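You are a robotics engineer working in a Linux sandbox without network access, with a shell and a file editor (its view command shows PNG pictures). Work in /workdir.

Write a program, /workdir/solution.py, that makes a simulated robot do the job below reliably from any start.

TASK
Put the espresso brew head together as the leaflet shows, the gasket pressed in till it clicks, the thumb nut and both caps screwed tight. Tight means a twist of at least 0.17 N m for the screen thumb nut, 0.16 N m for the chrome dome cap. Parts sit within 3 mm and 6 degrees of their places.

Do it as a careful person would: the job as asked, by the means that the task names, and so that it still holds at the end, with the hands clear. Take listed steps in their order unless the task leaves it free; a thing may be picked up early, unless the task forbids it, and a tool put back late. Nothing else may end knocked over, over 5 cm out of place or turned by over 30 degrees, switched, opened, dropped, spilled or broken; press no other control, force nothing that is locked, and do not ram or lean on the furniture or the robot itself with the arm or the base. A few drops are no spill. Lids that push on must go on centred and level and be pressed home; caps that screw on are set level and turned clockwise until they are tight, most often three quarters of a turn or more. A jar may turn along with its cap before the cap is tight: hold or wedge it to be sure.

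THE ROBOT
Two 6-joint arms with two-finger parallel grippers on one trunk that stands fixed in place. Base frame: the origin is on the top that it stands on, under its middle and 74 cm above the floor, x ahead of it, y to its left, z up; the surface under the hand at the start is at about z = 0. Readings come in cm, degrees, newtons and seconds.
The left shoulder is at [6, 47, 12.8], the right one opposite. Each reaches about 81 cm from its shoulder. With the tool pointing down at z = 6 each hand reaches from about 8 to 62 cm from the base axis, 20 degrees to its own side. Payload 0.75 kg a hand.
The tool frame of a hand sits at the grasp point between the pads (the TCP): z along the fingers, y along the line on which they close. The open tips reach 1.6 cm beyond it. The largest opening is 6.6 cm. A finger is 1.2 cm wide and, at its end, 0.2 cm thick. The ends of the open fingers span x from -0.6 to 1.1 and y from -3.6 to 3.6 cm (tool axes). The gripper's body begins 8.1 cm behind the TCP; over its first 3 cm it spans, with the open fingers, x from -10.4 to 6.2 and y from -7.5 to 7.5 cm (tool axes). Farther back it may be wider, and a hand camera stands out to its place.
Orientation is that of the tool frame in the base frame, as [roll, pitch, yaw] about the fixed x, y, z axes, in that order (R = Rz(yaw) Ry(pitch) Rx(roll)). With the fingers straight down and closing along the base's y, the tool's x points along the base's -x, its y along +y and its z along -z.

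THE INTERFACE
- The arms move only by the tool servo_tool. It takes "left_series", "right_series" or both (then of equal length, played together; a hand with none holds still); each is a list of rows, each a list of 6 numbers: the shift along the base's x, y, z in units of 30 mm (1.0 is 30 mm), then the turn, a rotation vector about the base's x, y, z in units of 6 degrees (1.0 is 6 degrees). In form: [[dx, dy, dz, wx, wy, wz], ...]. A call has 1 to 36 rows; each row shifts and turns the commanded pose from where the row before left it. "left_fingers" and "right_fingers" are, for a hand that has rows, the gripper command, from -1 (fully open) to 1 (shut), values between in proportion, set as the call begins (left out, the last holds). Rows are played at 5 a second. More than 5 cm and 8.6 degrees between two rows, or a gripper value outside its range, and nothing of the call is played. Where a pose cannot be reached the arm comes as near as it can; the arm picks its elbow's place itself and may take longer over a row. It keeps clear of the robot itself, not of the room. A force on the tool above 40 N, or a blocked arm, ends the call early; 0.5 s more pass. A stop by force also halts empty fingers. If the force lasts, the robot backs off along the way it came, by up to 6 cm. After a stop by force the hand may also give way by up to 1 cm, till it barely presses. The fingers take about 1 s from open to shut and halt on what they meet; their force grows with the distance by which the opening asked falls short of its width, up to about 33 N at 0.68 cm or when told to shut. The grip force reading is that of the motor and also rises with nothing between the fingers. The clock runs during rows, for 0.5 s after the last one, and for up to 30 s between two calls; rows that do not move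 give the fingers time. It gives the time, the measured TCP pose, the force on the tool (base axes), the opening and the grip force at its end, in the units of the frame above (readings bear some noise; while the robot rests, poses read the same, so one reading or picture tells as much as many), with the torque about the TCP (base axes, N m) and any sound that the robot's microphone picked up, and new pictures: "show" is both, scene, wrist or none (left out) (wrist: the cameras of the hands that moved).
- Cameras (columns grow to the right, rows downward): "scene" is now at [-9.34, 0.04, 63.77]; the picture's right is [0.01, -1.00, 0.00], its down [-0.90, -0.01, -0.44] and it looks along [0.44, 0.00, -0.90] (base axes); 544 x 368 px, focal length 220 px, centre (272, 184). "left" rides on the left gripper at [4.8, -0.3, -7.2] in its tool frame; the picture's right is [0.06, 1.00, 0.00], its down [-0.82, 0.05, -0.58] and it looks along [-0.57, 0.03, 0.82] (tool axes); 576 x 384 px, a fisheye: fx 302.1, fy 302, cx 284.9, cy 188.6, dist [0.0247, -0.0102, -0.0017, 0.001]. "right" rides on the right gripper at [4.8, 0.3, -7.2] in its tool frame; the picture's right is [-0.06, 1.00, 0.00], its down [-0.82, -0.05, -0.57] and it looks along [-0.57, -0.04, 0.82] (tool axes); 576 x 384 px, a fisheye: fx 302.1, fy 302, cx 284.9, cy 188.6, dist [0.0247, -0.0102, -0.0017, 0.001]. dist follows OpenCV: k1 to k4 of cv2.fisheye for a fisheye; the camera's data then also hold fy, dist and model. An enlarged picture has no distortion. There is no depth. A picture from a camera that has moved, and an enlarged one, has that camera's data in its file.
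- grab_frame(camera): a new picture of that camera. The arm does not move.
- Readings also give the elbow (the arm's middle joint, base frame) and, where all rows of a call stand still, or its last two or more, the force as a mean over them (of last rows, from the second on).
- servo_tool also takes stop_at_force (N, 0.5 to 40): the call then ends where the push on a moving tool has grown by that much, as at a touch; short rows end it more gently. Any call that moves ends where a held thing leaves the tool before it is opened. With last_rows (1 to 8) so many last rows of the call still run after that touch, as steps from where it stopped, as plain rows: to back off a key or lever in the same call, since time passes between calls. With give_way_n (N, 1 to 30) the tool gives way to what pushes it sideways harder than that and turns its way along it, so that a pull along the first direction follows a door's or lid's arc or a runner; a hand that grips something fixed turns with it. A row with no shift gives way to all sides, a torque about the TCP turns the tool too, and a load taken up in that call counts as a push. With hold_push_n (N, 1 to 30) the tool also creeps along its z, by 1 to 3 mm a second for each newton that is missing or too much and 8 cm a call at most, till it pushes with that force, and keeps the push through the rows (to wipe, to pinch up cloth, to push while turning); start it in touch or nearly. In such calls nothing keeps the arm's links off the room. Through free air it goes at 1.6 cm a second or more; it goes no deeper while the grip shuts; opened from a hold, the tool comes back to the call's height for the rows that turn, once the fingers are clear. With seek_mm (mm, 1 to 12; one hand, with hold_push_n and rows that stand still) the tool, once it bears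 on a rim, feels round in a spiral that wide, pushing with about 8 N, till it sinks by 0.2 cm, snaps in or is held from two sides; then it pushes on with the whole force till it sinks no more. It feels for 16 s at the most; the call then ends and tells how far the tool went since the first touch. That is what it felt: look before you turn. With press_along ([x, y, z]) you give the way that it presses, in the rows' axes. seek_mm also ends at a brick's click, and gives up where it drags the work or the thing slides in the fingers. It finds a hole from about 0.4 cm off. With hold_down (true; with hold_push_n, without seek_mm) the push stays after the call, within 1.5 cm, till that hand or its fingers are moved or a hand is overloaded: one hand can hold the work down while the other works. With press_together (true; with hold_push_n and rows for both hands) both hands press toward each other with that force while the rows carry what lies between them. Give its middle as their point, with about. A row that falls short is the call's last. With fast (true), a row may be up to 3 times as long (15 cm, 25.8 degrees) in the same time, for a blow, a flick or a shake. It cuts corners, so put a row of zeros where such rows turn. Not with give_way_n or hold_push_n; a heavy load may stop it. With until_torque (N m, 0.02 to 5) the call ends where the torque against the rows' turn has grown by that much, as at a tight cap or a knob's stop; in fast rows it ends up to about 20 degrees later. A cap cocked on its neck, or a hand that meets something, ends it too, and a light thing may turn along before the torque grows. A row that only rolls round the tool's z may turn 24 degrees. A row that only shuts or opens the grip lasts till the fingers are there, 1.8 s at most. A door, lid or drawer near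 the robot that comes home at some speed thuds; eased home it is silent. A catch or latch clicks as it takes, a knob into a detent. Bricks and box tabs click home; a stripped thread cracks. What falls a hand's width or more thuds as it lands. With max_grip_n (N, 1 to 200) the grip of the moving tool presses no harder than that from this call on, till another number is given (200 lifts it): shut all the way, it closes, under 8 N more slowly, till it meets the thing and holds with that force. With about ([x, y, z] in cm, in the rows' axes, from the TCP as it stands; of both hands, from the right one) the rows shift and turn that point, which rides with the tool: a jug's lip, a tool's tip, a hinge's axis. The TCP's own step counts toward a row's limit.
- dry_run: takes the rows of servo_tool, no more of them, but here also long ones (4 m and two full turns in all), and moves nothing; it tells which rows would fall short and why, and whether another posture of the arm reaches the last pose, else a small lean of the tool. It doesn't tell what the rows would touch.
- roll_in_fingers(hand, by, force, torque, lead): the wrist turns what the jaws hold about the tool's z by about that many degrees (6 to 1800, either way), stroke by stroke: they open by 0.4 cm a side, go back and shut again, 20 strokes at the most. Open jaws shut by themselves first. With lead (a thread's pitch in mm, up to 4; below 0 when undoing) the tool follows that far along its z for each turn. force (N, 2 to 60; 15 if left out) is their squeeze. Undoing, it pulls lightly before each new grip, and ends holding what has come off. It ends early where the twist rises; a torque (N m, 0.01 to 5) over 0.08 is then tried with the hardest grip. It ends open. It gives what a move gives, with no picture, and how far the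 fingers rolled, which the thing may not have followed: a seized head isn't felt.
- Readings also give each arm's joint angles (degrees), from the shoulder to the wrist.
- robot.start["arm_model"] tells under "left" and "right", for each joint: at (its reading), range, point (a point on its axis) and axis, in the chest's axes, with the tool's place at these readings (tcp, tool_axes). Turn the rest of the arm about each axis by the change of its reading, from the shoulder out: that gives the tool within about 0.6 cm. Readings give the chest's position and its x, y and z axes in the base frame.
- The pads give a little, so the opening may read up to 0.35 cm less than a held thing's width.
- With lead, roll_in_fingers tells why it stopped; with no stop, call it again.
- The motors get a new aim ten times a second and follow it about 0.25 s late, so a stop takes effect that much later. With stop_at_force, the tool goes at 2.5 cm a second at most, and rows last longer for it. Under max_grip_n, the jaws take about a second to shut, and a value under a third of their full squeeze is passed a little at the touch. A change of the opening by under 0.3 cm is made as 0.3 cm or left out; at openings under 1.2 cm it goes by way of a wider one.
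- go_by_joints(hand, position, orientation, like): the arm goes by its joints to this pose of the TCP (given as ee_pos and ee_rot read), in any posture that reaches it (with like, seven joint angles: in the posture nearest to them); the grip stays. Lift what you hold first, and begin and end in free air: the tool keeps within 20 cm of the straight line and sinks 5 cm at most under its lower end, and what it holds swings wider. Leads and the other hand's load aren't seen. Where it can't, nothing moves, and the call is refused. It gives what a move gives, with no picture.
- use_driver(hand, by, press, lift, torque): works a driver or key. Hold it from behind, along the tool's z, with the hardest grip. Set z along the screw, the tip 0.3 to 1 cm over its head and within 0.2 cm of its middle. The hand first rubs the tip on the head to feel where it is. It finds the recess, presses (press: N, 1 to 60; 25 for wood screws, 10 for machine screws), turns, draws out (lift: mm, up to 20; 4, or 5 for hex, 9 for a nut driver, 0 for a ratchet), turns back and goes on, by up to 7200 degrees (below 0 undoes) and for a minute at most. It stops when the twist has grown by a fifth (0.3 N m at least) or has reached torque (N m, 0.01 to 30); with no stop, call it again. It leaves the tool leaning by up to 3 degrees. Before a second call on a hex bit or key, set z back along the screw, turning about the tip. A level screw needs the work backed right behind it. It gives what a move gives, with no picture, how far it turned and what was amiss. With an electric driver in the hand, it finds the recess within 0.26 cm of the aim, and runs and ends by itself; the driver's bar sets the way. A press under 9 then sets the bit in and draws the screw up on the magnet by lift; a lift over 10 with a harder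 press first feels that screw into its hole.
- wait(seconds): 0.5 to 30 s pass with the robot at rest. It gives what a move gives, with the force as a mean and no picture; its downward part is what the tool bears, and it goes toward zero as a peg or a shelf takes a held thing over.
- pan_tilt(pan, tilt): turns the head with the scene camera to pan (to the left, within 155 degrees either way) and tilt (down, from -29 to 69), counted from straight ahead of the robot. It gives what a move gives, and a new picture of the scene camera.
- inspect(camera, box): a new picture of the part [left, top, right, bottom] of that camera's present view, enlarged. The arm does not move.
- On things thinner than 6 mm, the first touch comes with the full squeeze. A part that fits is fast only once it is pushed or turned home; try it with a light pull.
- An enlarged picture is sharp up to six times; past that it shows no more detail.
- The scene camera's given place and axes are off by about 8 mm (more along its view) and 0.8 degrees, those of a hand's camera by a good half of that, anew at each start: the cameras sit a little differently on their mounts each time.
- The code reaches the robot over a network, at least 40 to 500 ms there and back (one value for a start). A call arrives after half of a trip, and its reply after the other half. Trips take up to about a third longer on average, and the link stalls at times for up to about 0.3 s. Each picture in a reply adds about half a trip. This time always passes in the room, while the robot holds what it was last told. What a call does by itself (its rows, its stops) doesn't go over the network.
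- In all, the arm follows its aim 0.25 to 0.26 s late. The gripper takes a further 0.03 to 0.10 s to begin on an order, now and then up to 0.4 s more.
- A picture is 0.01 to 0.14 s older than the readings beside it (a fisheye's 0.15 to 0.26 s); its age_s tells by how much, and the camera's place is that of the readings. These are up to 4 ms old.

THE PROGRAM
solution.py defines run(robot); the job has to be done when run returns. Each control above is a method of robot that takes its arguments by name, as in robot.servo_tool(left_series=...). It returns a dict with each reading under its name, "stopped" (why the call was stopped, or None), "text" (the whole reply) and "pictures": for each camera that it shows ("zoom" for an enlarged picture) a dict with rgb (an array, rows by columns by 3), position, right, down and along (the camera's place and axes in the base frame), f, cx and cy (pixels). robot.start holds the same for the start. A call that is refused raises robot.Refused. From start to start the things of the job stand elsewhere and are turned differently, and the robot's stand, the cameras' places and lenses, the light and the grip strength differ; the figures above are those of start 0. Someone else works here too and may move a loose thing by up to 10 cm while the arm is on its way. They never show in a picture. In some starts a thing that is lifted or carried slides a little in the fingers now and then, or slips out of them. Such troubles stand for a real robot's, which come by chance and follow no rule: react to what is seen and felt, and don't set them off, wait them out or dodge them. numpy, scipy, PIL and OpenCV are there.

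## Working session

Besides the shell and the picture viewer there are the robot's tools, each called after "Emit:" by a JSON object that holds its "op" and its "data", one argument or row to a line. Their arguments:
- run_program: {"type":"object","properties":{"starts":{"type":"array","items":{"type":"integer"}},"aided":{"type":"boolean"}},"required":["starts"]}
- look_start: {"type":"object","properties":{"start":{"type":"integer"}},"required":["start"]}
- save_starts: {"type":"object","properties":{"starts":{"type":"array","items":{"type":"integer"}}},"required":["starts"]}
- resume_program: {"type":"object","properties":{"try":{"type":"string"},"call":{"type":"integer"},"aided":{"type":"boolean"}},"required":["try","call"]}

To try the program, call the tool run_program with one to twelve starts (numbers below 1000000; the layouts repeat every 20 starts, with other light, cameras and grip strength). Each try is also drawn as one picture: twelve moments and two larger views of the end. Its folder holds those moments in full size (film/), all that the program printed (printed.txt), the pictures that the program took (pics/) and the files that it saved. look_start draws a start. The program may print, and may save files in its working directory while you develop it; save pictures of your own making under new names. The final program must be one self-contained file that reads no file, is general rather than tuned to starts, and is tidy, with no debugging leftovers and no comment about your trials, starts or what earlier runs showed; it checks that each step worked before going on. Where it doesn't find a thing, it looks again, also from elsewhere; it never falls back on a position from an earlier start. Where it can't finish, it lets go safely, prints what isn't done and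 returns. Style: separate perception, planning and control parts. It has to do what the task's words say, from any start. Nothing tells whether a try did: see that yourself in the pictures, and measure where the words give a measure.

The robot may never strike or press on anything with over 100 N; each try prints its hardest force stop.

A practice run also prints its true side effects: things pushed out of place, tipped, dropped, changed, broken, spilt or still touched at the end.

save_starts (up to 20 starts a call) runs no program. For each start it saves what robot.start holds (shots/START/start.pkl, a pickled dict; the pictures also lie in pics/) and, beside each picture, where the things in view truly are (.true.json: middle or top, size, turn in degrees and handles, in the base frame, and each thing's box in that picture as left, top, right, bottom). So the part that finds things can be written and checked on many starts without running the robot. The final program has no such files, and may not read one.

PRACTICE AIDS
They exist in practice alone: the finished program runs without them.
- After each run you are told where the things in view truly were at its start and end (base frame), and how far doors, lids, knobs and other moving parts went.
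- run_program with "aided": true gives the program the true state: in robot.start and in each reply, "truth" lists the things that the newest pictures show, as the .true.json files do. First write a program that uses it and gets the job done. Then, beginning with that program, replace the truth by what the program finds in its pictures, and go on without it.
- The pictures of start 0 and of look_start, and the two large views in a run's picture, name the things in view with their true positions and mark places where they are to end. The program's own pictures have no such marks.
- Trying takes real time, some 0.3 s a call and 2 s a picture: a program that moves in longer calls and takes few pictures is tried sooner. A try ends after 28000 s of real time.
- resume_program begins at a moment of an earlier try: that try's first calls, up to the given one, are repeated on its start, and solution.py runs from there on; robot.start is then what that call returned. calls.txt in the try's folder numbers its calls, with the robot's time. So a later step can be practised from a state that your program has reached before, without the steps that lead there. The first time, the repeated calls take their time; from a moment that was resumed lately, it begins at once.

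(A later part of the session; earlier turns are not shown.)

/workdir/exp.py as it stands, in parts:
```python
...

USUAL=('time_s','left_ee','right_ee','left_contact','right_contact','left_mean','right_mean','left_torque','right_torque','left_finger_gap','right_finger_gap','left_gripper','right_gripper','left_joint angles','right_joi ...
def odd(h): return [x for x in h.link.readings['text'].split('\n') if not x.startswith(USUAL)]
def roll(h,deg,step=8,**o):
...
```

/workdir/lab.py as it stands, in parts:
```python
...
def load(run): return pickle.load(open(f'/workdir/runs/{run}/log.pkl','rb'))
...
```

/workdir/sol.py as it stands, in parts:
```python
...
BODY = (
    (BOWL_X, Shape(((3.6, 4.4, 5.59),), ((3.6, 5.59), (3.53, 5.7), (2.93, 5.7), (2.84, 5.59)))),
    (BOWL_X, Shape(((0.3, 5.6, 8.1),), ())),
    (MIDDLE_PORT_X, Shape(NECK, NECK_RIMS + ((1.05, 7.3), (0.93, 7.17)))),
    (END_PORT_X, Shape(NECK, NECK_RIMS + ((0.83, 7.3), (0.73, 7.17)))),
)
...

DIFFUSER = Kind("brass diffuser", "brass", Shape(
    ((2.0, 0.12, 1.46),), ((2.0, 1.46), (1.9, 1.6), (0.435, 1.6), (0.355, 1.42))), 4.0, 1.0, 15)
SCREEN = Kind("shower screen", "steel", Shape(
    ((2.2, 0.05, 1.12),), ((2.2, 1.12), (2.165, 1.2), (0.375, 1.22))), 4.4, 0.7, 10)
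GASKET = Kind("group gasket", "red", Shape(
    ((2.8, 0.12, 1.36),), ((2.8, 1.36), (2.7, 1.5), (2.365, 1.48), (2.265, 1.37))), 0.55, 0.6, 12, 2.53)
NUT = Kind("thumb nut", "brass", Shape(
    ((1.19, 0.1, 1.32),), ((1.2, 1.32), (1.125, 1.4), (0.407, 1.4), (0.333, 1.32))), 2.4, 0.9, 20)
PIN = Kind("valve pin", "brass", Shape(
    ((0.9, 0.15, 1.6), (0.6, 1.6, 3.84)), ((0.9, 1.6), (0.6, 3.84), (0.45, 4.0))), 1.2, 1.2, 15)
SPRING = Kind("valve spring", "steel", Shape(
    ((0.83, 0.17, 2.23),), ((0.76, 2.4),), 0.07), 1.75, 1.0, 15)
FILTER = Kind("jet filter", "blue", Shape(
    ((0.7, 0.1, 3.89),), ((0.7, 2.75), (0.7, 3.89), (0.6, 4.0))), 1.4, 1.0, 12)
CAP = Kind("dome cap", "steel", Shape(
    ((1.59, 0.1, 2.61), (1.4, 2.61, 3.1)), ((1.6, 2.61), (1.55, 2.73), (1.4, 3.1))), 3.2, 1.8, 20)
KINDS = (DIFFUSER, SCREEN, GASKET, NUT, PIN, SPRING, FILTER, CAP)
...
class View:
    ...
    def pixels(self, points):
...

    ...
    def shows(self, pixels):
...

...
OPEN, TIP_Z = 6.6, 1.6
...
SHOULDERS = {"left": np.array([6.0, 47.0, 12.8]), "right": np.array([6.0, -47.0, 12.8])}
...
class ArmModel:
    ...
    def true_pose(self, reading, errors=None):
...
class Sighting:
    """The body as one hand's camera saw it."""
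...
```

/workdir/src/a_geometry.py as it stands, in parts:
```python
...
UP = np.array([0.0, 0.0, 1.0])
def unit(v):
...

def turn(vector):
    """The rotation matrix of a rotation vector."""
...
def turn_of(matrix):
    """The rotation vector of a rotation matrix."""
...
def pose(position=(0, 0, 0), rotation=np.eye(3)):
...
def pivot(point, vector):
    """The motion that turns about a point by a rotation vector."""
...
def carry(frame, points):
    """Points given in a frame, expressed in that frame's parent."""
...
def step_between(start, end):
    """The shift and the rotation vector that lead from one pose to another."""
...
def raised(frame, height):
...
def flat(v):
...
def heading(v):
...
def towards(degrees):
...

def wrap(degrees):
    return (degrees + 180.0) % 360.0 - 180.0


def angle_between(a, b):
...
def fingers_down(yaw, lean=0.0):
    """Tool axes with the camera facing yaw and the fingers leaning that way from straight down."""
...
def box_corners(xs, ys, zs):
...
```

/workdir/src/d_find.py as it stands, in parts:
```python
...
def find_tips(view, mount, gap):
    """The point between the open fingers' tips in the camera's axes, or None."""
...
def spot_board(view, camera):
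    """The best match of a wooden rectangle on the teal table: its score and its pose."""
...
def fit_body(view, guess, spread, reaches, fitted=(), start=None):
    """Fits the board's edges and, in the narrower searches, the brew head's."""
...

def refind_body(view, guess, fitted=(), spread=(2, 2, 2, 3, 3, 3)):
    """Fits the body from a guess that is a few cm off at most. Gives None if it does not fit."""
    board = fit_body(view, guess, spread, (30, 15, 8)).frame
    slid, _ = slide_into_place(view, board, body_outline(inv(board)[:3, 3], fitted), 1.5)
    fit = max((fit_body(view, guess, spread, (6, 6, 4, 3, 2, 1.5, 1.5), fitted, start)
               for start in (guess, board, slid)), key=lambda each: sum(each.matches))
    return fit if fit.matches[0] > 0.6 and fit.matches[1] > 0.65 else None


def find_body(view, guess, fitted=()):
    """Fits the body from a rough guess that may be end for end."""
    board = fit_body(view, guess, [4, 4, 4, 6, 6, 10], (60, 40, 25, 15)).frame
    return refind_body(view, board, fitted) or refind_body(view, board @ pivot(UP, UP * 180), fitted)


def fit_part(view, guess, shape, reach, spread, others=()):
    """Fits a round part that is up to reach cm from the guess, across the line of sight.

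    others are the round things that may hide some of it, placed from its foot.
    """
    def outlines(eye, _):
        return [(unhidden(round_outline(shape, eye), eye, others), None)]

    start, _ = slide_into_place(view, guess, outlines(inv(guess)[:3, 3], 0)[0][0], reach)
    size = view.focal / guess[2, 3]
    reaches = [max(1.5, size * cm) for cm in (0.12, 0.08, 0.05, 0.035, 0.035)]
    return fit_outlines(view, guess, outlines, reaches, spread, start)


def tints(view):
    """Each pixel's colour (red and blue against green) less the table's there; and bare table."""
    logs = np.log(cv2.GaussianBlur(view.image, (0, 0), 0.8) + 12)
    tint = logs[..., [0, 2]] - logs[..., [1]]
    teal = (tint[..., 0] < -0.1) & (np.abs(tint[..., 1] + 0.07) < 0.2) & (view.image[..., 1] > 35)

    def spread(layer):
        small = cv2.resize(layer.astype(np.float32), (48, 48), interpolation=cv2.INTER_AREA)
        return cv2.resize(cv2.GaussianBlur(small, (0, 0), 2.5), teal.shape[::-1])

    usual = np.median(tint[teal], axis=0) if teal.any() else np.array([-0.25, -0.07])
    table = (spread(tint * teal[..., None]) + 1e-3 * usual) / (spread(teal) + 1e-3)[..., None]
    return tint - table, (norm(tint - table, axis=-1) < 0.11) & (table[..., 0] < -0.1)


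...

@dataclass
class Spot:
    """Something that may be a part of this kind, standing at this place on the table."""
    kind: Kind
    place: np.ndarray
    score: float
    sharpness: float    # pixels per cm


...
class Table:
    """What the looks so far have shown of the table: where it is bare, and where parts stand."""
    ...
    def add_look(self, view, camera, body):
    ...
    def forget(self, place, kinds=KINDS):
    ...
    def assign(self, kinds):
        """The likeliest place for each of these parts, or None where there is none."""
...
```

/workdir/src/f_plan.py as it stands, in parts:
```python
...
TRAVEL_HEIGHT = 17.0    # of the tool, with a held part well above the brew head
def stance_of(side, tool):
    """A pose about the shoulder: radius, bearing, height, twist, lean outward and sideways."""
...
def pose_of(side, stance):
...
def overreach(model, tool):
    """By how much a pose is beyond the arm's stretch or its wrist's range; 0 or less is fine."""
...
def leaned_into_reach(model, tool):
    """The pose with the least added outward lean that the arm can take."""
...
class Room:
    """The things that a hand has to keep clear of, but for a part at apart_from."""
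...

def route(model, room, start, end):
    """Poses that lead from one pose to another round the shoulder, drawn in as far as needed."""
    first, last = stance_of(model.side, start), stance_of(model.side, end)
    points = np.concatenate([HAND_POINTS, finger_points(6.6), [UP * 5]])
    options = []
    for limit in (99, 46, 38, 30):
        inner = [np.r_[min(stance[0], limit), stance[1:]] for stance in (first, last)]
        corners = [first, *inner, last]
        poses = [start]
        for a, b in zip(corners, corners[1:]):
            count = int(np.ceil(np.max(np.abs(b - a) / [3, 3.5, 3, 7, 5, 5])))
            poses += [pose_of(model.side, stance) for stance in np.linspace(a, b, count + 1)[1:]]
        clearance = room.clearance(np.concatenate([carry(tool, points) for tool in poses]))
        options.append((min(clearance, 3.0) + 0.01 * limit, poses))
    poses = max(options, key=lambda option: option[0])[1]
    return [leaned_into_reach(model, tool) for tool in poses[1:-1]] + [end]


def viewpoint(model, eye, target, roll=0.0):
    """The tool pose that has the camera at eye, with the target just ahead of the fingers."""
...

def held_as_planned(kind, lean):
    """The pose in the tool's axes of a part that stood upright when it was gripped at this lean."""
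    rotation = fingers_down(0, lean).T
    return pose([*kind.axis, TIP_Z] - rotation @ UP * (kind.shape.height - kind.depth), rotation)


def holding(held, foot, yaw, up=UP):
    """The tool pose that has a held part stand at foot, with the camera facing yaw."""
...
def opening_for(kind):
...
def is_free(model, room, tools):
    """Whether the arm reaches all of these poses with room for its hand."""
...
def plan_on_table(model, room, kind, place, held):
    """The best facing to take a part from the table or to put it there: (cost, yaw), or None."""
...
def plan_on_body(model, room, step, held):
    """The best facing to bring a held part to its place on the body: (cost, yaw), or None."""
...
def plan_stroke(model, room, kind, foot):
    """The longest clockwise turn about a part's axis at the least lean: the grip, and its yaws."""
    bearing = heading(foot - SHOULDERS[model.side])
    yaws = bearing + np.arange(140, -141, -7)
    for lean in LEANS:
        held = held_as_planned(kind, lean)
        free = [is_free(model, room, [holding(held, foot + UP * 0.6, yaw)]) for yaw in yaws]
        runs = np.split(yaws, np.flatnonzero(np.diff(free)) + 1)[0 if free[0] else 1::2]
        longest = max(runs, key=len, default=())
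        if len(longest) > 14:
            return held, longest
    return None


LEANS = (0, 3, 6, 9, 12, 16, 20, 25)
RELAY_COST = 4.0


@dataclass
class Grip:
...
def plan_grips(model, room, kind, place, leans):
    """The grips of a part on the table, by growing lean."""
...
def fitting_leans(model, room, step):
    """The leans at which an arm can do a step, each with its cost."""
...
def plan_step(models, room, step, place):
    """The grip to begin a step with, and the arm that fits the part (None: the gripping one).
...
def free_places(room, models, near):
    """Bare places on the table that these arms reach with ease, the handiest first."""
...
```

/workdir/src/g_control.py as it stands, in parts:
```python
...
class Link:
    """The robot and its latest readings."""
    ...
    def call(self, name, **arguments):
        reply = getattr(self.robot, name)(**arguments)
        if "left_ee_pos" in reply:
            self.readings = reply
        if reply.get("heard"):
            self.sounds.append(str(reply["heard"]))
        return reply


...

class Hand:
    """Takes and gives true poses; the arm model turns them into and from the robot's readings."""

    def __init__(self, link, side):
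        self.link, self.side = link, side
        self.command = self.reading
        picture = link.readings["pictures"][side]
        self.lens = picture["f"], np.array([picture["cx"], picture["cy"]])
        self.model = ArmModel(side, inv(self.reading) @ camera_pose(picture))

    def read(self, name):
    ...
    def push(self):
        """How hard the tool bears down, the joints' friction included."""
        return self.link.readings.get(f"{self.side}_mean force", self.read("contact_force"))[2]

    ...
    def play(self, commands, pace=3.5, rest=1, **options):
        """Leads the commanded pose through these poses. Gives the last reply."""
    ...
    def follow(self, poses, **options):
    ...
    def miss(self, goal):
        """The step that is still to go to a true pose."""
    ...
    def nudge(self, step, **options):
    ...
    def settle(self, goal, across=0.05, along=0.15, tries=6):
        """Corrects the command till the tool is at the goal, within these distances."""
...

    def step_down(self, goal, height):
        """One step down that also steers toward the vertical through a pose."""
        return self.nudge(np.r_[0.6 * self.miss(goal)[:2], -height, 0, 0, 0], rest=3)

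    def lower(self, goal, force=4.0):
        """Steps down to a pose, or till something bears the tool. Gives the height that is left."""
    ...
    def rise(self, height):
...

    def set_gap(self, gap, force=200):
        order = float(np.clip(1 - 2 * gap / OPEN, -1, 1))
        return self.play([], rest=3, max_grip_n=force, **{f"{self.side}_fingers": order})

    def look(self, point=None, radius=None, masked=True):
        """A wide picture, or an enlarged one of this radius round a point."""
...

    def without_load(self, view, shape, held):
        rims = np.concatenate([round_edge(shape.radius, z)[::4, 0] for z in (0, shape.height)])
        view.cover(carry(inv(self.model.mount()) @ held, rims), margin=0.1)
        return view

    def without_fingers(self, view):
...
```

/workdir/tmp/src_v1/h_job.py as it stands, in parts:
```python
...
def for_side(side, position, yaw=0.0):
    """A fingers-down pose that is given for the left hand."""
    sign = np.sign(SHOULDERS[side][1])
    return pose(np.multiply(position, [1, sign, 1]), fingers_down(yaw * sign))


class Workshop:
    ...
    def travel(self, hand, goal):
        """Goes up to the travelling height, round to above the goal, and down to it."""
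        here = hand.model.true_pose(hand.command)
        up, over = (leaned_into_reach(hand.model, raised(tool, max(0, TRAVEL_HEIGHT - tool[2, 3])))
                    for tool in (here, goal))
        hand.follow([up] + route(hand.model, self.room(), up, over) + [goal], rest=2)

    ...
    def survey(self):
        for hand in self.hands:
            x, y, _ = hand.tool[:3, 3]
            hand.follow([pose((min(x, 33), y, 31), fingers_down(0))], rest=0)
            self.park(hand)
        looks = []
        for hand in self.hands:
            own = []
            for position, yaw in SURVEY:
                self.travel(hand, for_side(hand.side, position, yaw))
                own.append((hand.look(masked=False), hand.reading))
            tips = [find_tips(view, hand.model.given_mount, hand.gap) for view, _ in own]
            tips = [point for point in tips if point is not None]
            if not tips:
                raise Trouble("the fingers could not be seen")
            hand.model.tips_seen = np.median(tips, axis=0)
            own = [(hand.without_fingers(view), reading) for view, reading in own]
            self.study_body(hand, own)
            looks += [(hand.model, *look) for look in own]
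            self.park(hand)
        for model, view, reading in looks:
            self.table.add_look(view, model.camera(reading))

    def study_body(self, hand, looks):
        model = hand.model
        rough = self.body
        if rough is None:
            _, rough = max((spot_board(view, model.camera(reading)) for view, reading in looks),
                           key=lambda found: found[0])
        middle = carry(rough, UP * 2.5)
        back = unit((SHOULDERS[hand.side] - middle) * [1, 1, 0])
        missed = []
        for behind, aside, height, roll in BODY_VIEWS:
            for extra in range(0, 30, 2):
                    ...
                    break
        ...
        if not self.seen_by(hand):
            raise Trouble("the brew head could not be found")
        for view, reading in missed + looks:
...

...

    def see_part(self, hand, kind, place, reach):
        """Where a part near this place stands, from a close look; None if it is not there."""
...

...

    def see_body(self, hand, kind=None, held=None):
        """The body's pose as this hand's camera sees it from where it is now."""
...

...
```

```bash
cd /workdir && free -g | head -2 && git init -q 2>/dev/null; rm src/h_job.py && cat > src/h_workshop.py <<'EOF'


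# ======================================================================================
# The workshop: what is known of it, and the trips and looks that keep that up to date
# ======================================================================================

# Places and facings of the left hand, mirrored for the right one.
SURVEY = (((30, 38, 34), -90), ((20, 20, 33), -150), ((32, 17, 31), -90), ((40, 24, 32), -30))
PARK = (26, 46, 28)
# Where a camera looks at the body from: back toward its shoulder, aside, height, and its roll.
BODY_VIEWS = ((5, 0, 33, 0), (14, 12, 30, 35), (14, -12, 34, -35), (21, 0, 38, 0))


class Trouble(Exception):
    """The job cannot go on."""


class Setback(Exception):
    """Something went wrong that another attempt may put right."""


def for_side(side, position, yaw=0.0):
    """A fingers-down pose that is given for the left hand."""
    sign = np.sign(SHOULDERS[side][1])
    return pose(np.multiply(position, [1, sign, 1]), fingers_down(yaw * sign))


class Workshop:
    def __init__(self, robot):
        self.link = Link(robot)
        self.hands = [Hand(self.link, side) for side in SHOULDERS]
        self.models = [hand.model for hand in self.hands]
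        self.at_work = None     # the hand that is out of its parking place
        self.table = Table()
        self.body = None
        self.sightings = []
        self.loose = [step.kind for step in STEPS]
        self.fitted = []        # (place on the body, shape)

    def hand_of(self, model):
        return self.hands[self.models.index(model)]

    def room(self, apart_from=None):
        return Room(self.table, self.body, apart_from)

    def places(self, kind):
        """Where the loose parts of a kind are thought to stand."""
        return [place for each, place in zip(self.loose, self.table.assign(self.loose))
                if each is kind and place is not None]

    def travel(self, hand, goal):
        """Goes up to the travelling height, round to above the goal, and down to it."""
        if self.at_work is not hand:
            self.park()
        self.at_work = hand
        here = hand.model.true_pose(hand.command)
        shift = step_between(hand.tool, goal)
        if norm(shift[:2]) < 1.0 and norm(shift[3:]) < 20:
            hand.follow([goal], rest=2)
            return
        up, over = (leaned_into_reach(hand.model, raised(tool, max(0, TRAVEL_HEIGHT - tool[2, 3])))
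                    for tool in (here, goal))
        hand.follow([up] + route(hand.model, self.room(), up, over) + [goal], rest=2)

    def park(self):
        if self.at_work is not None:
            self.travel(self.at_work, for_side(self.at_work.side, PARK))
        self.at_work = None

    def survey(self):
        """Looks over the table with both hands, calibrates the arms and finds the things."""
        for hand in self.hands:
            x, y, _ = hand.tool[:3, 3]
            hand.follow([pose((min(x, 33), y, 31), fingers_down(0))], rest=0)
            self.at_work = hand
            self.park()
        looks = []
        for hand in self.hands:
            own = []
            for position, yaw in SURVEY:
                self.travel(hand, for_side(hand.side, position, yaw))
                own.append((hand.look(masked=False), hand.reading))
            tips = [find_tips(view, hand.model.given_mount, hand.gap) for view, _ in own]
            tips = [point for point in tips if point is not None]
            if not tips:
                raise Trouble("the fingers could not be seen")
            hand.model.tips_seen = np.median(tips, axis=0)
            own = [(hand.without_fingers(view), reading) for view, reading in own]
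            self.calibrate(hand, own)
            looks += [(hand.model, *look) for look in own]
        for model, view, reading in looks:
            self.table.add_look(view, model.camera(reading), self.body)

    def view_body(self, hand, body, behind, aside, height, roll):
        """Goes to one of the viewpoints round the body. Gives the point that it looks at."""
        middle = carry(body, UP * 2.5)
        back = unit(flat(SHOULDERS[hand.side] - middle))
        for extra in range(0, 30, 2):
            eye = flat(middle) + (behind + extra) * back + aside * np.cross(UP, back) + height * UP
            eye[0] = max(eye[0], 16)
            goal = viewpoint(hand.model, eye, middle, roll)
            if overreach(hand.model, goal) < -1:
                break
        self.travel(hand, goal)
        return middle

    def calibrate(self, hand, looks):
        """Views the body from several sides, which shows the arm's errors."""
        rough = self.body
        if rough is None:
            _, rough = max((spot_board(view, hand.model.camera(reading)) for view, reading in looks),
                           key=lambda found: found[0])
        missed = []
        for viewing in BODY_VIEWS:
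            middle = self.view_body(hand, rough if self.body is None else self.body, *viewing)
            view = hand.look(middle, 16 if self.seen_by(hand) else 19)
            if not self.sight_body(hand, view, hand.reading):
                missed.append((view, hand.reading))
        if not self.seen_by(hand):
            raise Trouble("the brew head could not be found")
        for view, reading in missed + looks:
            self.sight_body(hand, view, reading)

    def seen_by(self, hand):
        return any(sighting.model is hand.model for sighting in self.sightings)

    def sight_body(self, hand, view, reading):
        camera = hand.model.camera(reading)
        fit = None
        if self.seen_by(hand):
            guess = inv(camera) @ self.body
            ends = carry(guess, box_corners((-8, 8), (0,), (6,)))
            if guess[2, 3] < 5 or not view.shows(view.pixels(ends)).all():
                return False
            fit = refind_body(view, guess)
        fit = fit or find_body(view, camera)
        if fit is None:
            return False
        self.sightings.append(Sighting(hand.model, reading, fit))
        self.body = calibrate(self.models, self.sightings,
                              camera @ fit.frame if self.body is None else self.body)
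        return True

    def look_at_table(self, hand):
        self.table.add_look(hand.look(), hand.camera, self.body)

    def search(self, kind, near):
        """Looks round a place, and then over the whole table, till a part of this kind turns up."""
        nearest = sorted(self.hands, key=lambda hand: norm(SHOULDERS[hand.side] - near))
        lookouts = [(nearest[0], tool) for tool in lookouts_round(nearest[0].model, self.room(), near)]
        lookouts += [(hand, for_side(hand.side, *place)) for hand in nearest for place in SURVEY]
        for hand, tool in lookouts:
            self.travel(hand, tool)
            hand.set_gap(OPEN)
            self.look_at_table(hand)
            if self.places(kind):
                return

    def see_part(self, hand, kind, place, reach):
        """Where a part near this place on the table stands, from a close look."""
        shape = kind.shape
        view = hand.look(place + UP * shape.height / 2, shape.radius + shape.height / 4 + reach + 0.4)
        spread = [1, 1, 0.02 if shape.wire else 0.1, 0.4, 0.4, 0.01]
        fit = fit_part(view, inv(hand.camera) @ pose(flat(place)), shape, reach, spread)
        if fit.matches[0] < 0.35:
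            self.table.forget(place, [kind])
            raise Setback(f"the {kind.name} is not where it was seen")
        return (hand.camera @ fit.frame)[:3, 3]

    def see_load(self, hand, fresh=False):
        """Finds out how a part sits in the fingers: fresh from the table, or after it may have slid."""
        kind, held = hand.load.kind, hand.load.pose
        shape = kind.shape
        if not hand.holds(kind):
            hand.load = None
            raise Setback(f"the {kind.name} is not in the fingers")
        view = hand.look(carry(hand.tool @ held, UP * shape.height / 2), shape.radius + shape.height / 3 + 0.8)
        mount = hand.model.mount()
        fit = fit_load(view, mount, kind, held, fresh)
        hand.load.pose = mount @ fit.frame

    def see_body(self, hand):
        """The body's pose as this hand's camera sees it from where it is, and the picture."""
        view, camera = hand.look(), hand.camera
        if hand.load is not None:
            hand.without_load(view)
        fit = refind_body(view, inv(camera) @ self.body, self.fitted, (1, 1, 0.3, 0.7, 0.7, 2))
        if fit is None:
            self.search_body(hand)
            return None, view
        self.body = standing(camera @ fit.frame)
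        return camera @ fit.frame, view

    def search_body(self, hand):
        for viewing in BODY_VIEWS:
            view = hand.look(self.view_body(hand, self.body, *viewing), 22)
            if hand.load is not None:
                hand.without_load(view)
            fit = (refind_body(view, inv(hand.camera) @ self.body, self.fitted)
                   or find_body(view, hand.camera, self.fitted))
            if fit is not None:
                self.body = standing(hand.camera @ fit.frame)
                return
        raise Trouble("the brew head could not be found again")

    def see_on_body(self, hand, kind, body, foot):
        """The pose of a part that should stand at foot on the body; None if it is not about there."""
        shape = kind.shape
        guess = body @ pose(foot)
        view = hand.look(carry(guess, UP * shape.height * 0.7), shape.radius + shape.height / 4 + 1.0)
        others = [(place - foot, other) for place, other in (*BODY, *self.fitted)]
        fit = fit_part(view, inv(hand.camera) @ guess, shape, 0.5, [0.15, 0.15, 0.3, 1, 1, 0.01], others)
        return hand.camera @ fit.frame if fit.matches[0] > 0.35 else None
EOF
cat > src/i_job.py <<'EOF'


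# ======================================================================================
# The job
# ======================================================================================

HARDEST_GRIP = 200
TIGHT = 0.27        # N m beyond the wrist's friction, well over what the nut and the caps need
SNUG = 0.12         # N m, the rise at which a running stroke ends
HARDEST_PRESS = 36  # N


class Assembler:
    def __init__(self, shop):
        self.shop = shop

    def do(self, step):
        """Carries out one step of the leaflet and checks it."""
        for _ in range(10):
            try:
                hand = self.fetch(step)
                body = self.insert(hand, step)
                break
            except Setback as setback:
                print(f"{step.text}: {setback}")
                self.empty_hands()
        else:
            raise Trouble("too many attempts failed")
        self.shop.loose.remove(step.kind)
        if step.pitch:
            self.screw(hand, step, body)
        hand.let_go(step.kind)
        self.check_seat(hand, step)
        if step.pressed:
            self.press(hand, step)
        self.shop.fitted.append((step.foot(step.seat), step.kind.shape))

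    def fetch(self, step):
        """Gets the step's part into a hand that can fit it, by way of the table if need be."""
        shop = self.shop
        for _ in range(3):
            if not shop.places(step.kind):
                shop.search(step.kind, (shop.at_work or shop.hands[0]).tool[:3, 3])
            plans = [plan_step(shop.models, shop.room(place), step, place) for place in shop.places(step.kind)]
            if not any(plans):
                raise Trouble(f"no {step.kind.name} was found within reach")
            _, grip, fitter = min(filter(None, plans), key=lambda plan: plan[0])
            hand = shop.hand_of(grip.model)
            self.take(hand, step.kind, grip)
            if fitter is None:
                return hand
            self.put_down(hand, fitter, step)
        raise Setback("no hand could take it as needed")

    def take(self, hand, kind, grip):
        shop, held = self.shop, held_as_planned(kind, grip.lean)
        above = holding(held, grip.place + UP * (6.5 - kind.shape.height + kind.depth), grip.yaw)
        shop.travel(hand, leaned_into_reach(hand.model, above))
        hand.set_gap(opening_for(kind))
        shop.look_at_table(hand)
        place = min(shop.places(kind), key=lambda each: norm(each - grip.place), default=None)
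        if place is None or norm(place - grip.place) > 2.0:
            raise Setback(f"the {kind.name} is not where it was seen")
        place = shop.see_part(hand, kind, place, 1.0)
        hand.approach(holding(held, place + UP * (kind.depth + 0.6), grip.yaw), 0.2, 0.4)
        place = shop.see_part(hand, kind, place, 0.4)
        hand.settle(holding(held, place, grip.yaw), 0.1, 0.12)
        hand.set_gap(0, kind.force)
        if not hand.holds(kind):
            hand.let_go(kind)
            shop.table.forget(place, [kind])
            raise Setback(f"the fingers did not find the {kind.name}")
        shop.table.forget(place)
        hand.load = Load(kind, inv(hand.tool) @ pose(place, turn(UP * grip.yaw)))
        shop.see_load(hand, fresh=True)

    def put_down(self, hand, fitter=None, step=None):
        """Stands the load on a free place: with a fitter, where that arm takes it for the step."""
        shop, kind, room = self.shop, hand.load.kind, self.shop.room()
        leans = fitting_leans(fitter, room, step) if fitter else ()
        for place in free_places(room, {hand.model, fitter or hand.model}, flat(hand.tool[:3, 3]))[:30]:
            plan = plan_on_table(hand.model, room, kind, place, hand.load.pose)
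            if plan and (not fitter or any(plan_grips(fitter, room, kind, place, leans))):
                break
        else:
            raise Trouble(f"there is no free place for the {kind.name}")
        shop.travel(hand, leaned_into_reach(hand.model, holding(hand.load.pose, place + UP * 3, plan[1])))
        shop.see_load(hand)
        hand.approach(holding(hand.load.pose, place + UP * 0.8, plan[1]), 0.3, 0.3)
        hand.lower(holding(hand.load.pose, place - UP * 0.6, plan[1]), 3.0)
        shop.table.spots.append(Spot(kind, flat((hand.tool @ hand.load.pose)[:3, 3]), 1.0, 25.0))
        hand.let_go(kind)

    def empty_hands(self):
        for hand in self.shop.hands:
            if hand.load is not None:
                try:
                    self.put_down(hand)
                except Setback as setback:
                    print(setback)

    def hover(self, hand, step):
        """Brings the load over its place. Gives the body as seen from there, and the facing."""
        shop = self.shop
        for _ in range(4):
            plan = plan_on_body(hand.model, shop.room(), step, hand.load.pose)
            if plan is None:
                raise Setback("its place is out of this hand's reach")
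            foot = carry(shop.body, step.foot(max(step.entry + 2.3, 10.6)))
            shop.travel(hand, leaned_into_reach(hand.model, holding(hand.load.pose, foot, plan[1])))
            shop.see_load(hand)
            body, _ = shop.see_body(hand)
            if body is not None and norm(flat(carry(body, step.site) - foot)) < 1.5:
                return body, plan[1]
        raise Setback("the brew head could not be seen from close by")

    def insert(self, hand, step):
        """Lowers the load into its place. Gives the body's pose."""
        deep_enough = step.let_go + 0.25 if step.pitch else max(step.let_go + 0.25, step.entry - 0.8)
        end = step.let_go - 0.4 if step.pitch else step.let_go
        for ahead, aside in ((0, 0), (0, 0), (0.13, 0), (-0.13, 0), (0, 0.13), (0, -0.13)):
            body, yaw = self.hover(hand, step)
            shift = turn(UP * yaw) @ [ahead, aside, 0]
            start, goal = (holding(hand.load.pose, carry(body, step.foot(z)) + shift, yaw, body[:3, 2])
                           for z in (step.entry + 0.6, end))
            hand.approach(start, 0.07, 0.25)
            if end + hand.lower(goal) < deep_enough:
                return body
            hand.rise(2)
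        raise Setback("it would not go in")

    def check_seat(self, hand, step):
        body, _ = self.shop.see_body(hand)
        part = self.shop.see_on_body(hand, step.kind, body, step.foot(step.seat))
        if part is None or norm(carry(inv(body), part[:3, 3]) - step.foot(step.seat)) > 0.35:
            raise Trouble("it does not sit in its place")

    def press(self, hand, step):
        """Presses a ring home with both fingertips, till it clicks."""
        shop, sounds = self.shop, self.shop.link.sounds
        heard = len(sounds)
        top = step.foot(step.seat + step.kind.shape.height)
        for twist in (0, 60, -60, 30):
            tool = plan_press(hand.model, shop.room(), carry(shop.body, top), twist)
            if tool is None:
                continue
            shop.travel(hand, leaned_into_reach(hand.model, raised(tool, 4)))
            hand.set_gap(2 * abs(step.kind.axis[1]) - 0.16)
            body, _ = shop.see_body(hand)
            if body is None:
                continue
            goal = pose(carry(body, top) - carry(tool, TIPS)) @ tool
            hand.approach(raised(goal, 0.9), 0.07, 0.25)
            if hand.lower(raised(goal, -0.5)) < 0.5 + 0.25:
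                for _ in range(25):
                    if len(sounds) > heard or hand.push > HARDEST_PRESS or hand.step_down(goal, 0.3)["stopped"]:
                        break
            hand.follow([raised(goal, 3)], pace=1.0)
            if len(sounds) > heard:
                return
        raise Trouble("it did not click")

    def screw(self, hand, step, body):
        """Screws down a part that stands gripped on its thread, stroke by stroke, till it is tight."""
        held, hand.load = hand.load.pose, None
        needed = 360 * (step.let_go - step.seat) / step.pitch
        turned, running = 0.0, []
        while turned < 1.5 * needed + 360:
            angle = free_turn(hand.model, self.shop.room(), hand.tool, held)
            turned_now, snug = hand.stroke(held, angle, SNUG)
            turned += max(turned_now, 20)
            if not snug:
                running.append(hand.twist)
            body = pose(flat((hand.tool @ held)[:3, 3] - carry(body, step.site))) @ body
            height = max(step.let_go - step.pitch * turned / 360, step.seat)
            held = self.regrip(hand, step, body, height, HARDEST_GRIP if snug else step.kind.force)
            if snug and hand.tighten(held, TIGHT + np.median(running + [0.05])):
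                return
        raise Trouble("it does not get tight")

    def regrip(self, hand, step, body, height, force):
        """Lets go, turns back, and grips a threaded part again on its axis. Gives its pose in hand."""
        kind = step.kind
        foot = carry(body, step.foot(height))
        plan = plan_stroke(hand.model, self.shop.room(), kind, foot)
        if plan is None:
            raise Trouble("there is no room to turn it")
        held, yaw = plan
        hand.relax()
        hand.set_gap(opening_for(kind))
        hand.follow(sweep(hand.side, hand.tool, holding(held, foot + UP * 0.3, yaw, body[:3, 2])), rest=2)
        part = self.shop.see_on_body(hand, kind, body, step.foot(height))
        if part is None:
            raise Trouble("it is no longer on its thread")
        hand.settle(holding(held, part[:3, 3], yaw, body[:3, 2]), 0.1, 0.2)
        hand.set_gap(0, force)
        if not hand.holds(kind):
            raise Trouble("the fingers did not find it")
        return held


def run(robot):
    shop = Workshop(robot)
    assembler = Assembler(shop)
    done = 0
    try:
        shop.survey()
        for step in STEPS:
            assembler.do(step)
            done += 1
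    except (Trouble, robot.Refused) as trouble:
        print(f"Stopped at '{STEPS[done].text}': {trouble}.")
        print("Not done:", "; ".join(step.text for step in STEPS[done:]))
    else:
        print("The brew head is put together.")
    assembler.empty_hands()
    shop.park()
EOF
python3 - <<'EOF'
p='src/a_geometry.py'; s=open(p).read()
s=s.replace('''def wrap(degrees):''','''def standing(frame):
    """A pose set level on the table."""
    return pose(flat(frame[:3, 3]), turn(UP * heading(frame[:3, 0])))


def wrap(degrees):''')
open(p,'w').write(s)

p='src/d_find.py'; s=open(p).read()
a=s.index('def find_body('); b=s.index('def fit_part(')
s=s[:a]+'''def find_body(view, camera, fitted=()):
    """Finds and fits the body anywhere in a picture, or gives None."""
    score, rough = spot_board(view, camera)
    if score < 0.15:
        return None
    board = fit_body(view, inv(camera) @ rough, [4, 4, 4, 6, 6, 10], (60, 40, 25, 15)).frame
    return refind_body(view, board, fitted) or refind_body(view, board @ pivot(UP, UP * 180), fitted)


'''+s[b:]
s=s.replace('''def tints(view):''','''def fit_load(view, mount, kind, held, fresh):
    """Fits a part in the fingers, from its last known pose in the tool's axes.

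    Fresh from the table, its height is known. Later it may have slid along the fingers.
    """
    shape = kind.shape
    if fresh:
        held = pose((0, kind.axis[1] - carry(held, UP * shape.height)[1], 0)) @ held
    if shape.wire:
        spread = [0.2, 0.01, 0.01, 0.3, 0.5, 0.01] if fresh else [0.04, 0.01, 0.4, 0.3, 0.5, 0.01]
    else:
        spread = [0.2, 0.1, 0.1, 2, 2, 0.01] if fresh else [0.15, 0.1, 0.3, 2, 4, 0.01]
    fit = fit_part(view, inv(mount) @ held, shape, 0.4, spread)
    if not fresh and fit.matches[0] < 0.6:
        slid = [fit_part(view, inv(mount) @ held @ pose(UP * z), shape, 0.5, spread) for z in (-0.8, -0.4, 0.4)]
        best = max(slid, key=lambda each: each.matches[0])
        fit = best if best.matches[0] > fit.matches[0] + 0.15 else fit
    return fit


def tints(view):''')
open(p,'w').write(s)

p='src/f_plan.py'; s=open(p).read()
s=s.replace('''def route(model, room, start, end):
''','''def between_stances(side, first, last):
    count = int(np.ceil(np.max(np.abs(last - first) / [3, 3.5, 3, 7, 5, 5])))
    return [pose_of(side, stance) for stance in np.linspace(first, last, count + 1)[1:]]


def sweep(side, start, end):
    """Poses from one to another that keep within the wrist's range."""
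    return between_stances(side, stance_of(side, start), stance_of(side, end))


def route(model, room, start, end):
''')
s=s.replace('''            count = int(np.ceil(np.max(np.abs(b - a) / [3, 3.5, 3, 7, 5, 5])))
            poses += [pose_of(model.side, stance) for stance in np.linspace(a, b, count + 1)[1:]]
''','''            poses += between_stances(model.side, a, b)
''')
s=s.replace('''def held_as_planned(''','''def lookouts_round(model, room, place):
    """Poses from which the camera sees the table all round a place."""
    bearing = heading(place - SHOULDERS[model.side])
    tools = [pose(flat(place) - 4 * towards(bearing + twist) + UP * 23, fingers_down(bearing + twist))
             for twist in (0, 100, -100)]
    return [tool for tool in (leaned_into_reach(model, tool) for tool in tools) if is_free(model, room, [tool])]


LEANS = (0, 3, 6, 9, 12, 16, 20, 25)    # of the fingers, tried in turn where the reach is short
RELAY_COST = 4.0
TIPS = np.array([0.25, 0.0, TIP_Z])     # the middle between the fingertips, in tool axes


def held_as_planned(''')
s=s.replace('''LEANS = (0, 3, 6, 9, 12, 16, 20, 25)
RELAY_COST = 4.0


''','')
s=s.replace('''    """The longest clockwise turn about a part's axis at the least lean: the grip, and its yaws."""''','''    """The grip and the facing that begin a long clockwise stroke, at the least lean; or None."""''')
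s=s.replace('''            return held, longest
    return None
''','''            return held, longest[0]
    return None


def about_axis(held, angle):
    """The motion, in the tool's axes, that turns a held part clockwise about its axis."""
    return pivot(held[:3, 3], -angle * held[:3, 2])


def free_turn(model, room, tool, held):
    """By how much a held part can be turned clockwise in one stroke."""
    angle = 0
    while angle < 273 and is_free(model, room, [tool @ about_axis(held, angle + 7)]):
        angle += 7
    return angle


def plan_press(model, room, point, twist):
    """The pose with the least lean that has the fingertips at a point; or None."""
    for lean in LEANS:
        rotation = fingers_down(heading(point - SHOULDERS[model.side]) + twist, lean)
        tool = pose(point - rotation @ TIPS, rotation)
        if is_free(model, room, [tool, raised(tool, 1)]):
            return tool
    return None
''')
open(p,'w').write(s)

p='src/g_control.py'; s=open(p).read()
s=s.replace('''class Hand:
''','''@dataclass
class Load:
    kind: Kind
    pose: np.ndarray    # in the tool's axes


class Hand:
''')
s=s.replace('''        self.command = self.reading
        picture =''','''        self.command = self.reading
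        self.load = None
        picture =''')
s=s.replace('''    def step_down(self''','''    def approach(self, goal, across, along):
        """Goes to a pose near by with the present trail behind the command allowed for, and settles."""
        self.nudge(self.miss(goal) * [1, 1, 0.85, 1, 1, 1], pace=1.5)
        return self.settle(goal, across, along)

    def step_down(self''')
s=s.replace('''    def set_gap(self''','''    def relax(self, down=0.0):
        """Takes the strain off the arm, but for a command this far below the tool."""
        self.play([raised(self.reading, -down)], rest=2)

    def stroke(self, held, angle, torque):
        """Turns a gripped part clockwise, bearing down on it. Gives how far, and if it resisted."""
        self.relax(down=0.7)
        start, first = self.command, self.reading
        count = int(np.ceil(angle / 7.9))
        reply = self.play([start @ about_axis(held, angle * k / count) for k in range(1, count + 1)],
                          until_torque=torque)
        turned = -np.dot(turn_of(first[:3, :3].T @ self.reading[:3, :3]), held[:3, 2])
        return (turned + 45) % 360 - 45, bool(reply["stopped"])

    def tighten(self, held, torque):
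        """Turns a gripped part on by small steps, bearing down on it, till it holds this torque."""
        self.relax(down=1.2)
        twists = [0.0]
        for _ in range(10):
            self.play([self.command @ about_axis(held, 3.0)], rest=3)
            twists.append(self.twist)
            if np.mean(twists[-2:]) > torque:
                break
        self.relax()
        return np.convolve(twists, [0.5, 0.5]).max() > torque - 0.04

    def holds(self, kind):
        return -0.33 < self.gap - kind.width < 0.25

    def let_go(self, kind):
        self.set_gap(opening_for(kind))
        self.load = None
        self.rise(4)

    def set_gap(self''')
s=s.replace('''    def without_load(self, view, shape, held):
        rims''','''    def without_load(self, view):
        shape, held = self.load.kind.shape, self.load.pose
        rims''')
open(p,'w').write(s)
EOF
cat > devrun.py <<'EOF'
"""dev helpers used from solution.py during practice"""
import pickle,time,sys,traceback,numpy as np,functools,io,os
import sol
from sol import *
np.set_printoptions(precision=2,suppress=True,linewidth=220)
cv2.setNumThreads(1)
USUAL=('time_s','left_ee','right_ee','left_contact','right_contact','left_mean','right_mean','left_torque','right_torque','left_finger_gap','right_finger_gap','left_gripper','right_gripper','left_joint angles','right_joint angles','left_elbow','right_elbow','chest','left joints allow','right joints allow','head pan','truth')
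class Logged:
    def __init__(s,robot,base=0): s._r=robot; s.start=robot.start; s.Refused=robot.Refused; s.log=[]; s.state=robot.start; s.tag=''; s.base=base; s.truth={}
    def __getattr__(s,name):
        f=getattr(s._r,name)
        def call(**k):
            r=f(**k)
            if 'left_ee_pos' in r: s.state=r
            fr=sys._getframe(2); st=[]
            while fr and len(st)<8:
                if fr.f_code.co_filename.endswith('sol.py'): st.append(fr.f_code.co_name)
                fr=fr.f_back
            s.log.append(dict(name=name,tag=s.tag+' '+'<'.join(st),args=k,reply=r,state={a:b for a,b in s.state.items() if a!='pictures'}))
            if name!='inspect':
                odd=[x for x in r['text'].split('\n') if not x.startswith(USUAL) and 'torque grew' not in x]
                if odd: print('   !! call',s.n,'<'.join(st[:4]),odd)
            return r
        return call
    @property
    def n(s): return s.base+len(s.log)
    def save(s): pickle.dump(s.log,open('log.pkl','wb'))
    def true(s,kind,near):
        key={'brass diffuser':'diffuser','shower screen':'shower','group gasket':'gasket','thumb nut':'nut','valve pin':'pin','valve spring':'spring','jet filter':'filter','dome cap':'cap','body':'body'}[getattr(kind,'name',kind)]
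        for l in s.log[::-1][:3]:
            c=[t for t in l['reply'].get('truth',[]) if key in t['name']]
            if c:
                t=min(c,key=lambda t:norm(np.array(t['centre'][:2])-near[:2])); return f"T{t['centre'][:2]} z{t['foot_top_z']} tilt{t['tilt']}"+(f" yaw{t['yaw']}" if key=='body' else '')
        return ''
class P(pickle.Pickler):
    def persistent_id(s,o):
        if isinstance(o,Kind): return ('k',o.name)
        if isinstance(o,Shape):
            for k in KINDS:
                if k.shape is o: return ('s',k.name)
        if isinstance(o,Logged): return ('r','')
class U(pickle.Unpickler):
    robot=None
    def persistent_load(s,p):
        if p[0]=='r': return s.robot
        k=[k for k in KINDS if k.name==p[1]][0]; return k if p[0]=='k' else k.shape
def checkpoint(shop,name):
    r=shop.link.robot; rd=shop.link.readings; shop.link.readings={a:b for a,b in rd.items() if a!='pictures'}
    P(open(f'ck_{name}.pkl','wb')).dump((shop,r.n)); shop.link.readings=rd
    print('== CK',name,'call',r.n,'t',rd['time_s'],'cpu %.0f'%time.process_time())
def restore(robot,path):
    u=U(open(path,'rb')); u.robot=robot; shop,n=u.load()
    if robot is not None:
        robot.base=n
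        if 'left_ee_pos' in robot.start: shop.link.readings=robot.start
    return shop
last={}
def wrap_(owner,name,after,before=None):
    f=getattr(owner,name)
    @functools.wraps(f)
    def g(*a,**k):
        if before: before(*a,**k)
        try: out=f(*a,**k)
        except Setback as e:
            if after: after('SETBACK',*a,**k)
            raise
        if after: after(out,*a,**k)
        return out
    setattr(owner,name,g)
def instrument(r):
    def m(): return '%.2f'%last['fit'].matches[0] if last.get('fit') else '-'
    for n in('fit_part','fit_load'): wrap_(sol,n,lambda out,*a,**k:last.update(fit=out))
    wrap_(sol,'refind_body',lambda out,*a,**k:last.update(body=out))
    W,A,H=Workshop,Assembler,Hand
    wrap_(W,'see_part',lambda o,w,h,kind,place,reach:print('  %d part'%r.n,m(),o,r.true(kind,place)))
    def ld(o,w,h,fresh=False):
        if h.load is None: print('  %d load LOST gap'%r.n,h.gap); return
        p=h.load.pose; print('  %d load'%r.n,m(),'gap',h.gap,'top',carry(p,UP*h.load.kind.shape.height),'axis',np.degrees(p[:2,2]).round(1),'foot',(h.tool@p)[:3,3],r.true(h.load.kind,h.tool[:3,3]))
    wrap_(W,'see_load',ld)
    def bd(o,w,h):
        f=last['body']; b=o[0] if isinstance(o,tuple) else o
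        print('  %d body'%r.n,*(('NONE',) if b is None else (np.round(f.matches,2),[int(c) for c in f.counts],b[:3,3],'yaw %.1f'%heading(b[:3,0]),'tilt %.1f'%angle_between(b[:3,2],UP))),r.true('body',w.body[:3,3]))
    wrap_(W,'see_body',bd)
    wrap_(W,'see_on_body',lambda o,w,h,kind,body,foot,*a:print('  %d onbody'%r.n,m(),None if o is None else carry(inv(body),o[:3,3])-foot,'at %.2f'%foot[2],'' if o is None else 'tilt %.1f'%angle_between(o[:3,2],body[:3,2]),r.true(kind,carry(body,foot))))
    wrap_(W,'search',None,lambda w,kind,near:print('  %d SEARCH'%r.n,kind.name,near))
    wrap_(A,'take',None,lambda a,h,kind,g:print(' %d take'%r.n,h.side,kind.name,g.place,'twist %.0f lean %d cost %.1f'%(wrap(g.yaw-heading(g.place-SHOULDERS[h.side])),g.lean,g.cost)))
    wrap_(A,'put_down',lambda o,a,h,*x:print(' %d PUT DOWN'%r.n,h.side,h.tool[:3,3]))
    wrap_(H,'lower',lambda o,h,goal,*a,**k:print('  %d lowered left %.2f'%(r.n,o),'miss',h.miss(goal)[:2],'push %.1f'%h.push))
    wrap_(H,'stroke',lambda o,h,held,angle,t:print('  %d stroke %d/%d'%(r.n,o[0],angle),o[1],'twist %.2f'%h.twist,'F',h.read('contact_force'),'gap',h.gap))
    def tg(o,h,held,t):
        tw=[]
        for l in r.log[::-1][1:]:
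            if 'play<tighten' not in l['tag']: break
            tw.append(l['reply'][h.side+'_torque'][2])
        print('  %d tighten'%r.n,o,'target %.2f'%t,tw[::-1],'gap',h.gap)
    wrap_(H,'tighten',tg)
    def pr(o,a,h,step):
        print('  %d pressed'%r.n,[(l['reply'].get(h.side+'_mean force'),l['reply']['heard']) for l in r.log if l['reply'].get('heard') and 'press' in l['tag']])
    wrap_(A,'press',pr)
    def start(a,step): r.tag=str(STEPS.index(step)); checkpoint(a.shop,r.tag); print('STEP',r.tag,step.text)
    wrap_(A,'do',None,start)
def main(robot,resume=None,step=0,stop=99):
    r=Logged(robot); instrument(r)
    try:
        if resume is None and stop==99: return sol.run(r)
        if resume is None: shop=Workshop(r); shop.survey()
        else: shop=restore(r,f'/workdir/runs/{resume}/ck_{step}.pkl')
        a=Assembler(shop)
        for s in STEPS[step:stop]: a.do(s)
        shop.park(); print('dev done')
    finally:
        r.save(); print('calls',r.n,'pics',sum(l['name']=='inspect' for l in r.log),'cpu %.0f'%time.process_time())
EOF
cat > solution.py <<'EOF'
import sys; sys.path.insert(0,'/workdir')
import devrun
def run(robot): devrun.main(robot)
EOF
printf 'runs/\nshots/\ntmp/\n__pycache__/\npics/\nstart0/\n' > .gitignore
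python3 build.py && python3 -c "import devrun" && python3 -m pyflakes sol.py 2>&1 | head
```

```text
               total        used        free      shared  buff/cache   available
Mem:               3           0           3           0           0           3
python3.13: No module named pyflakes
```

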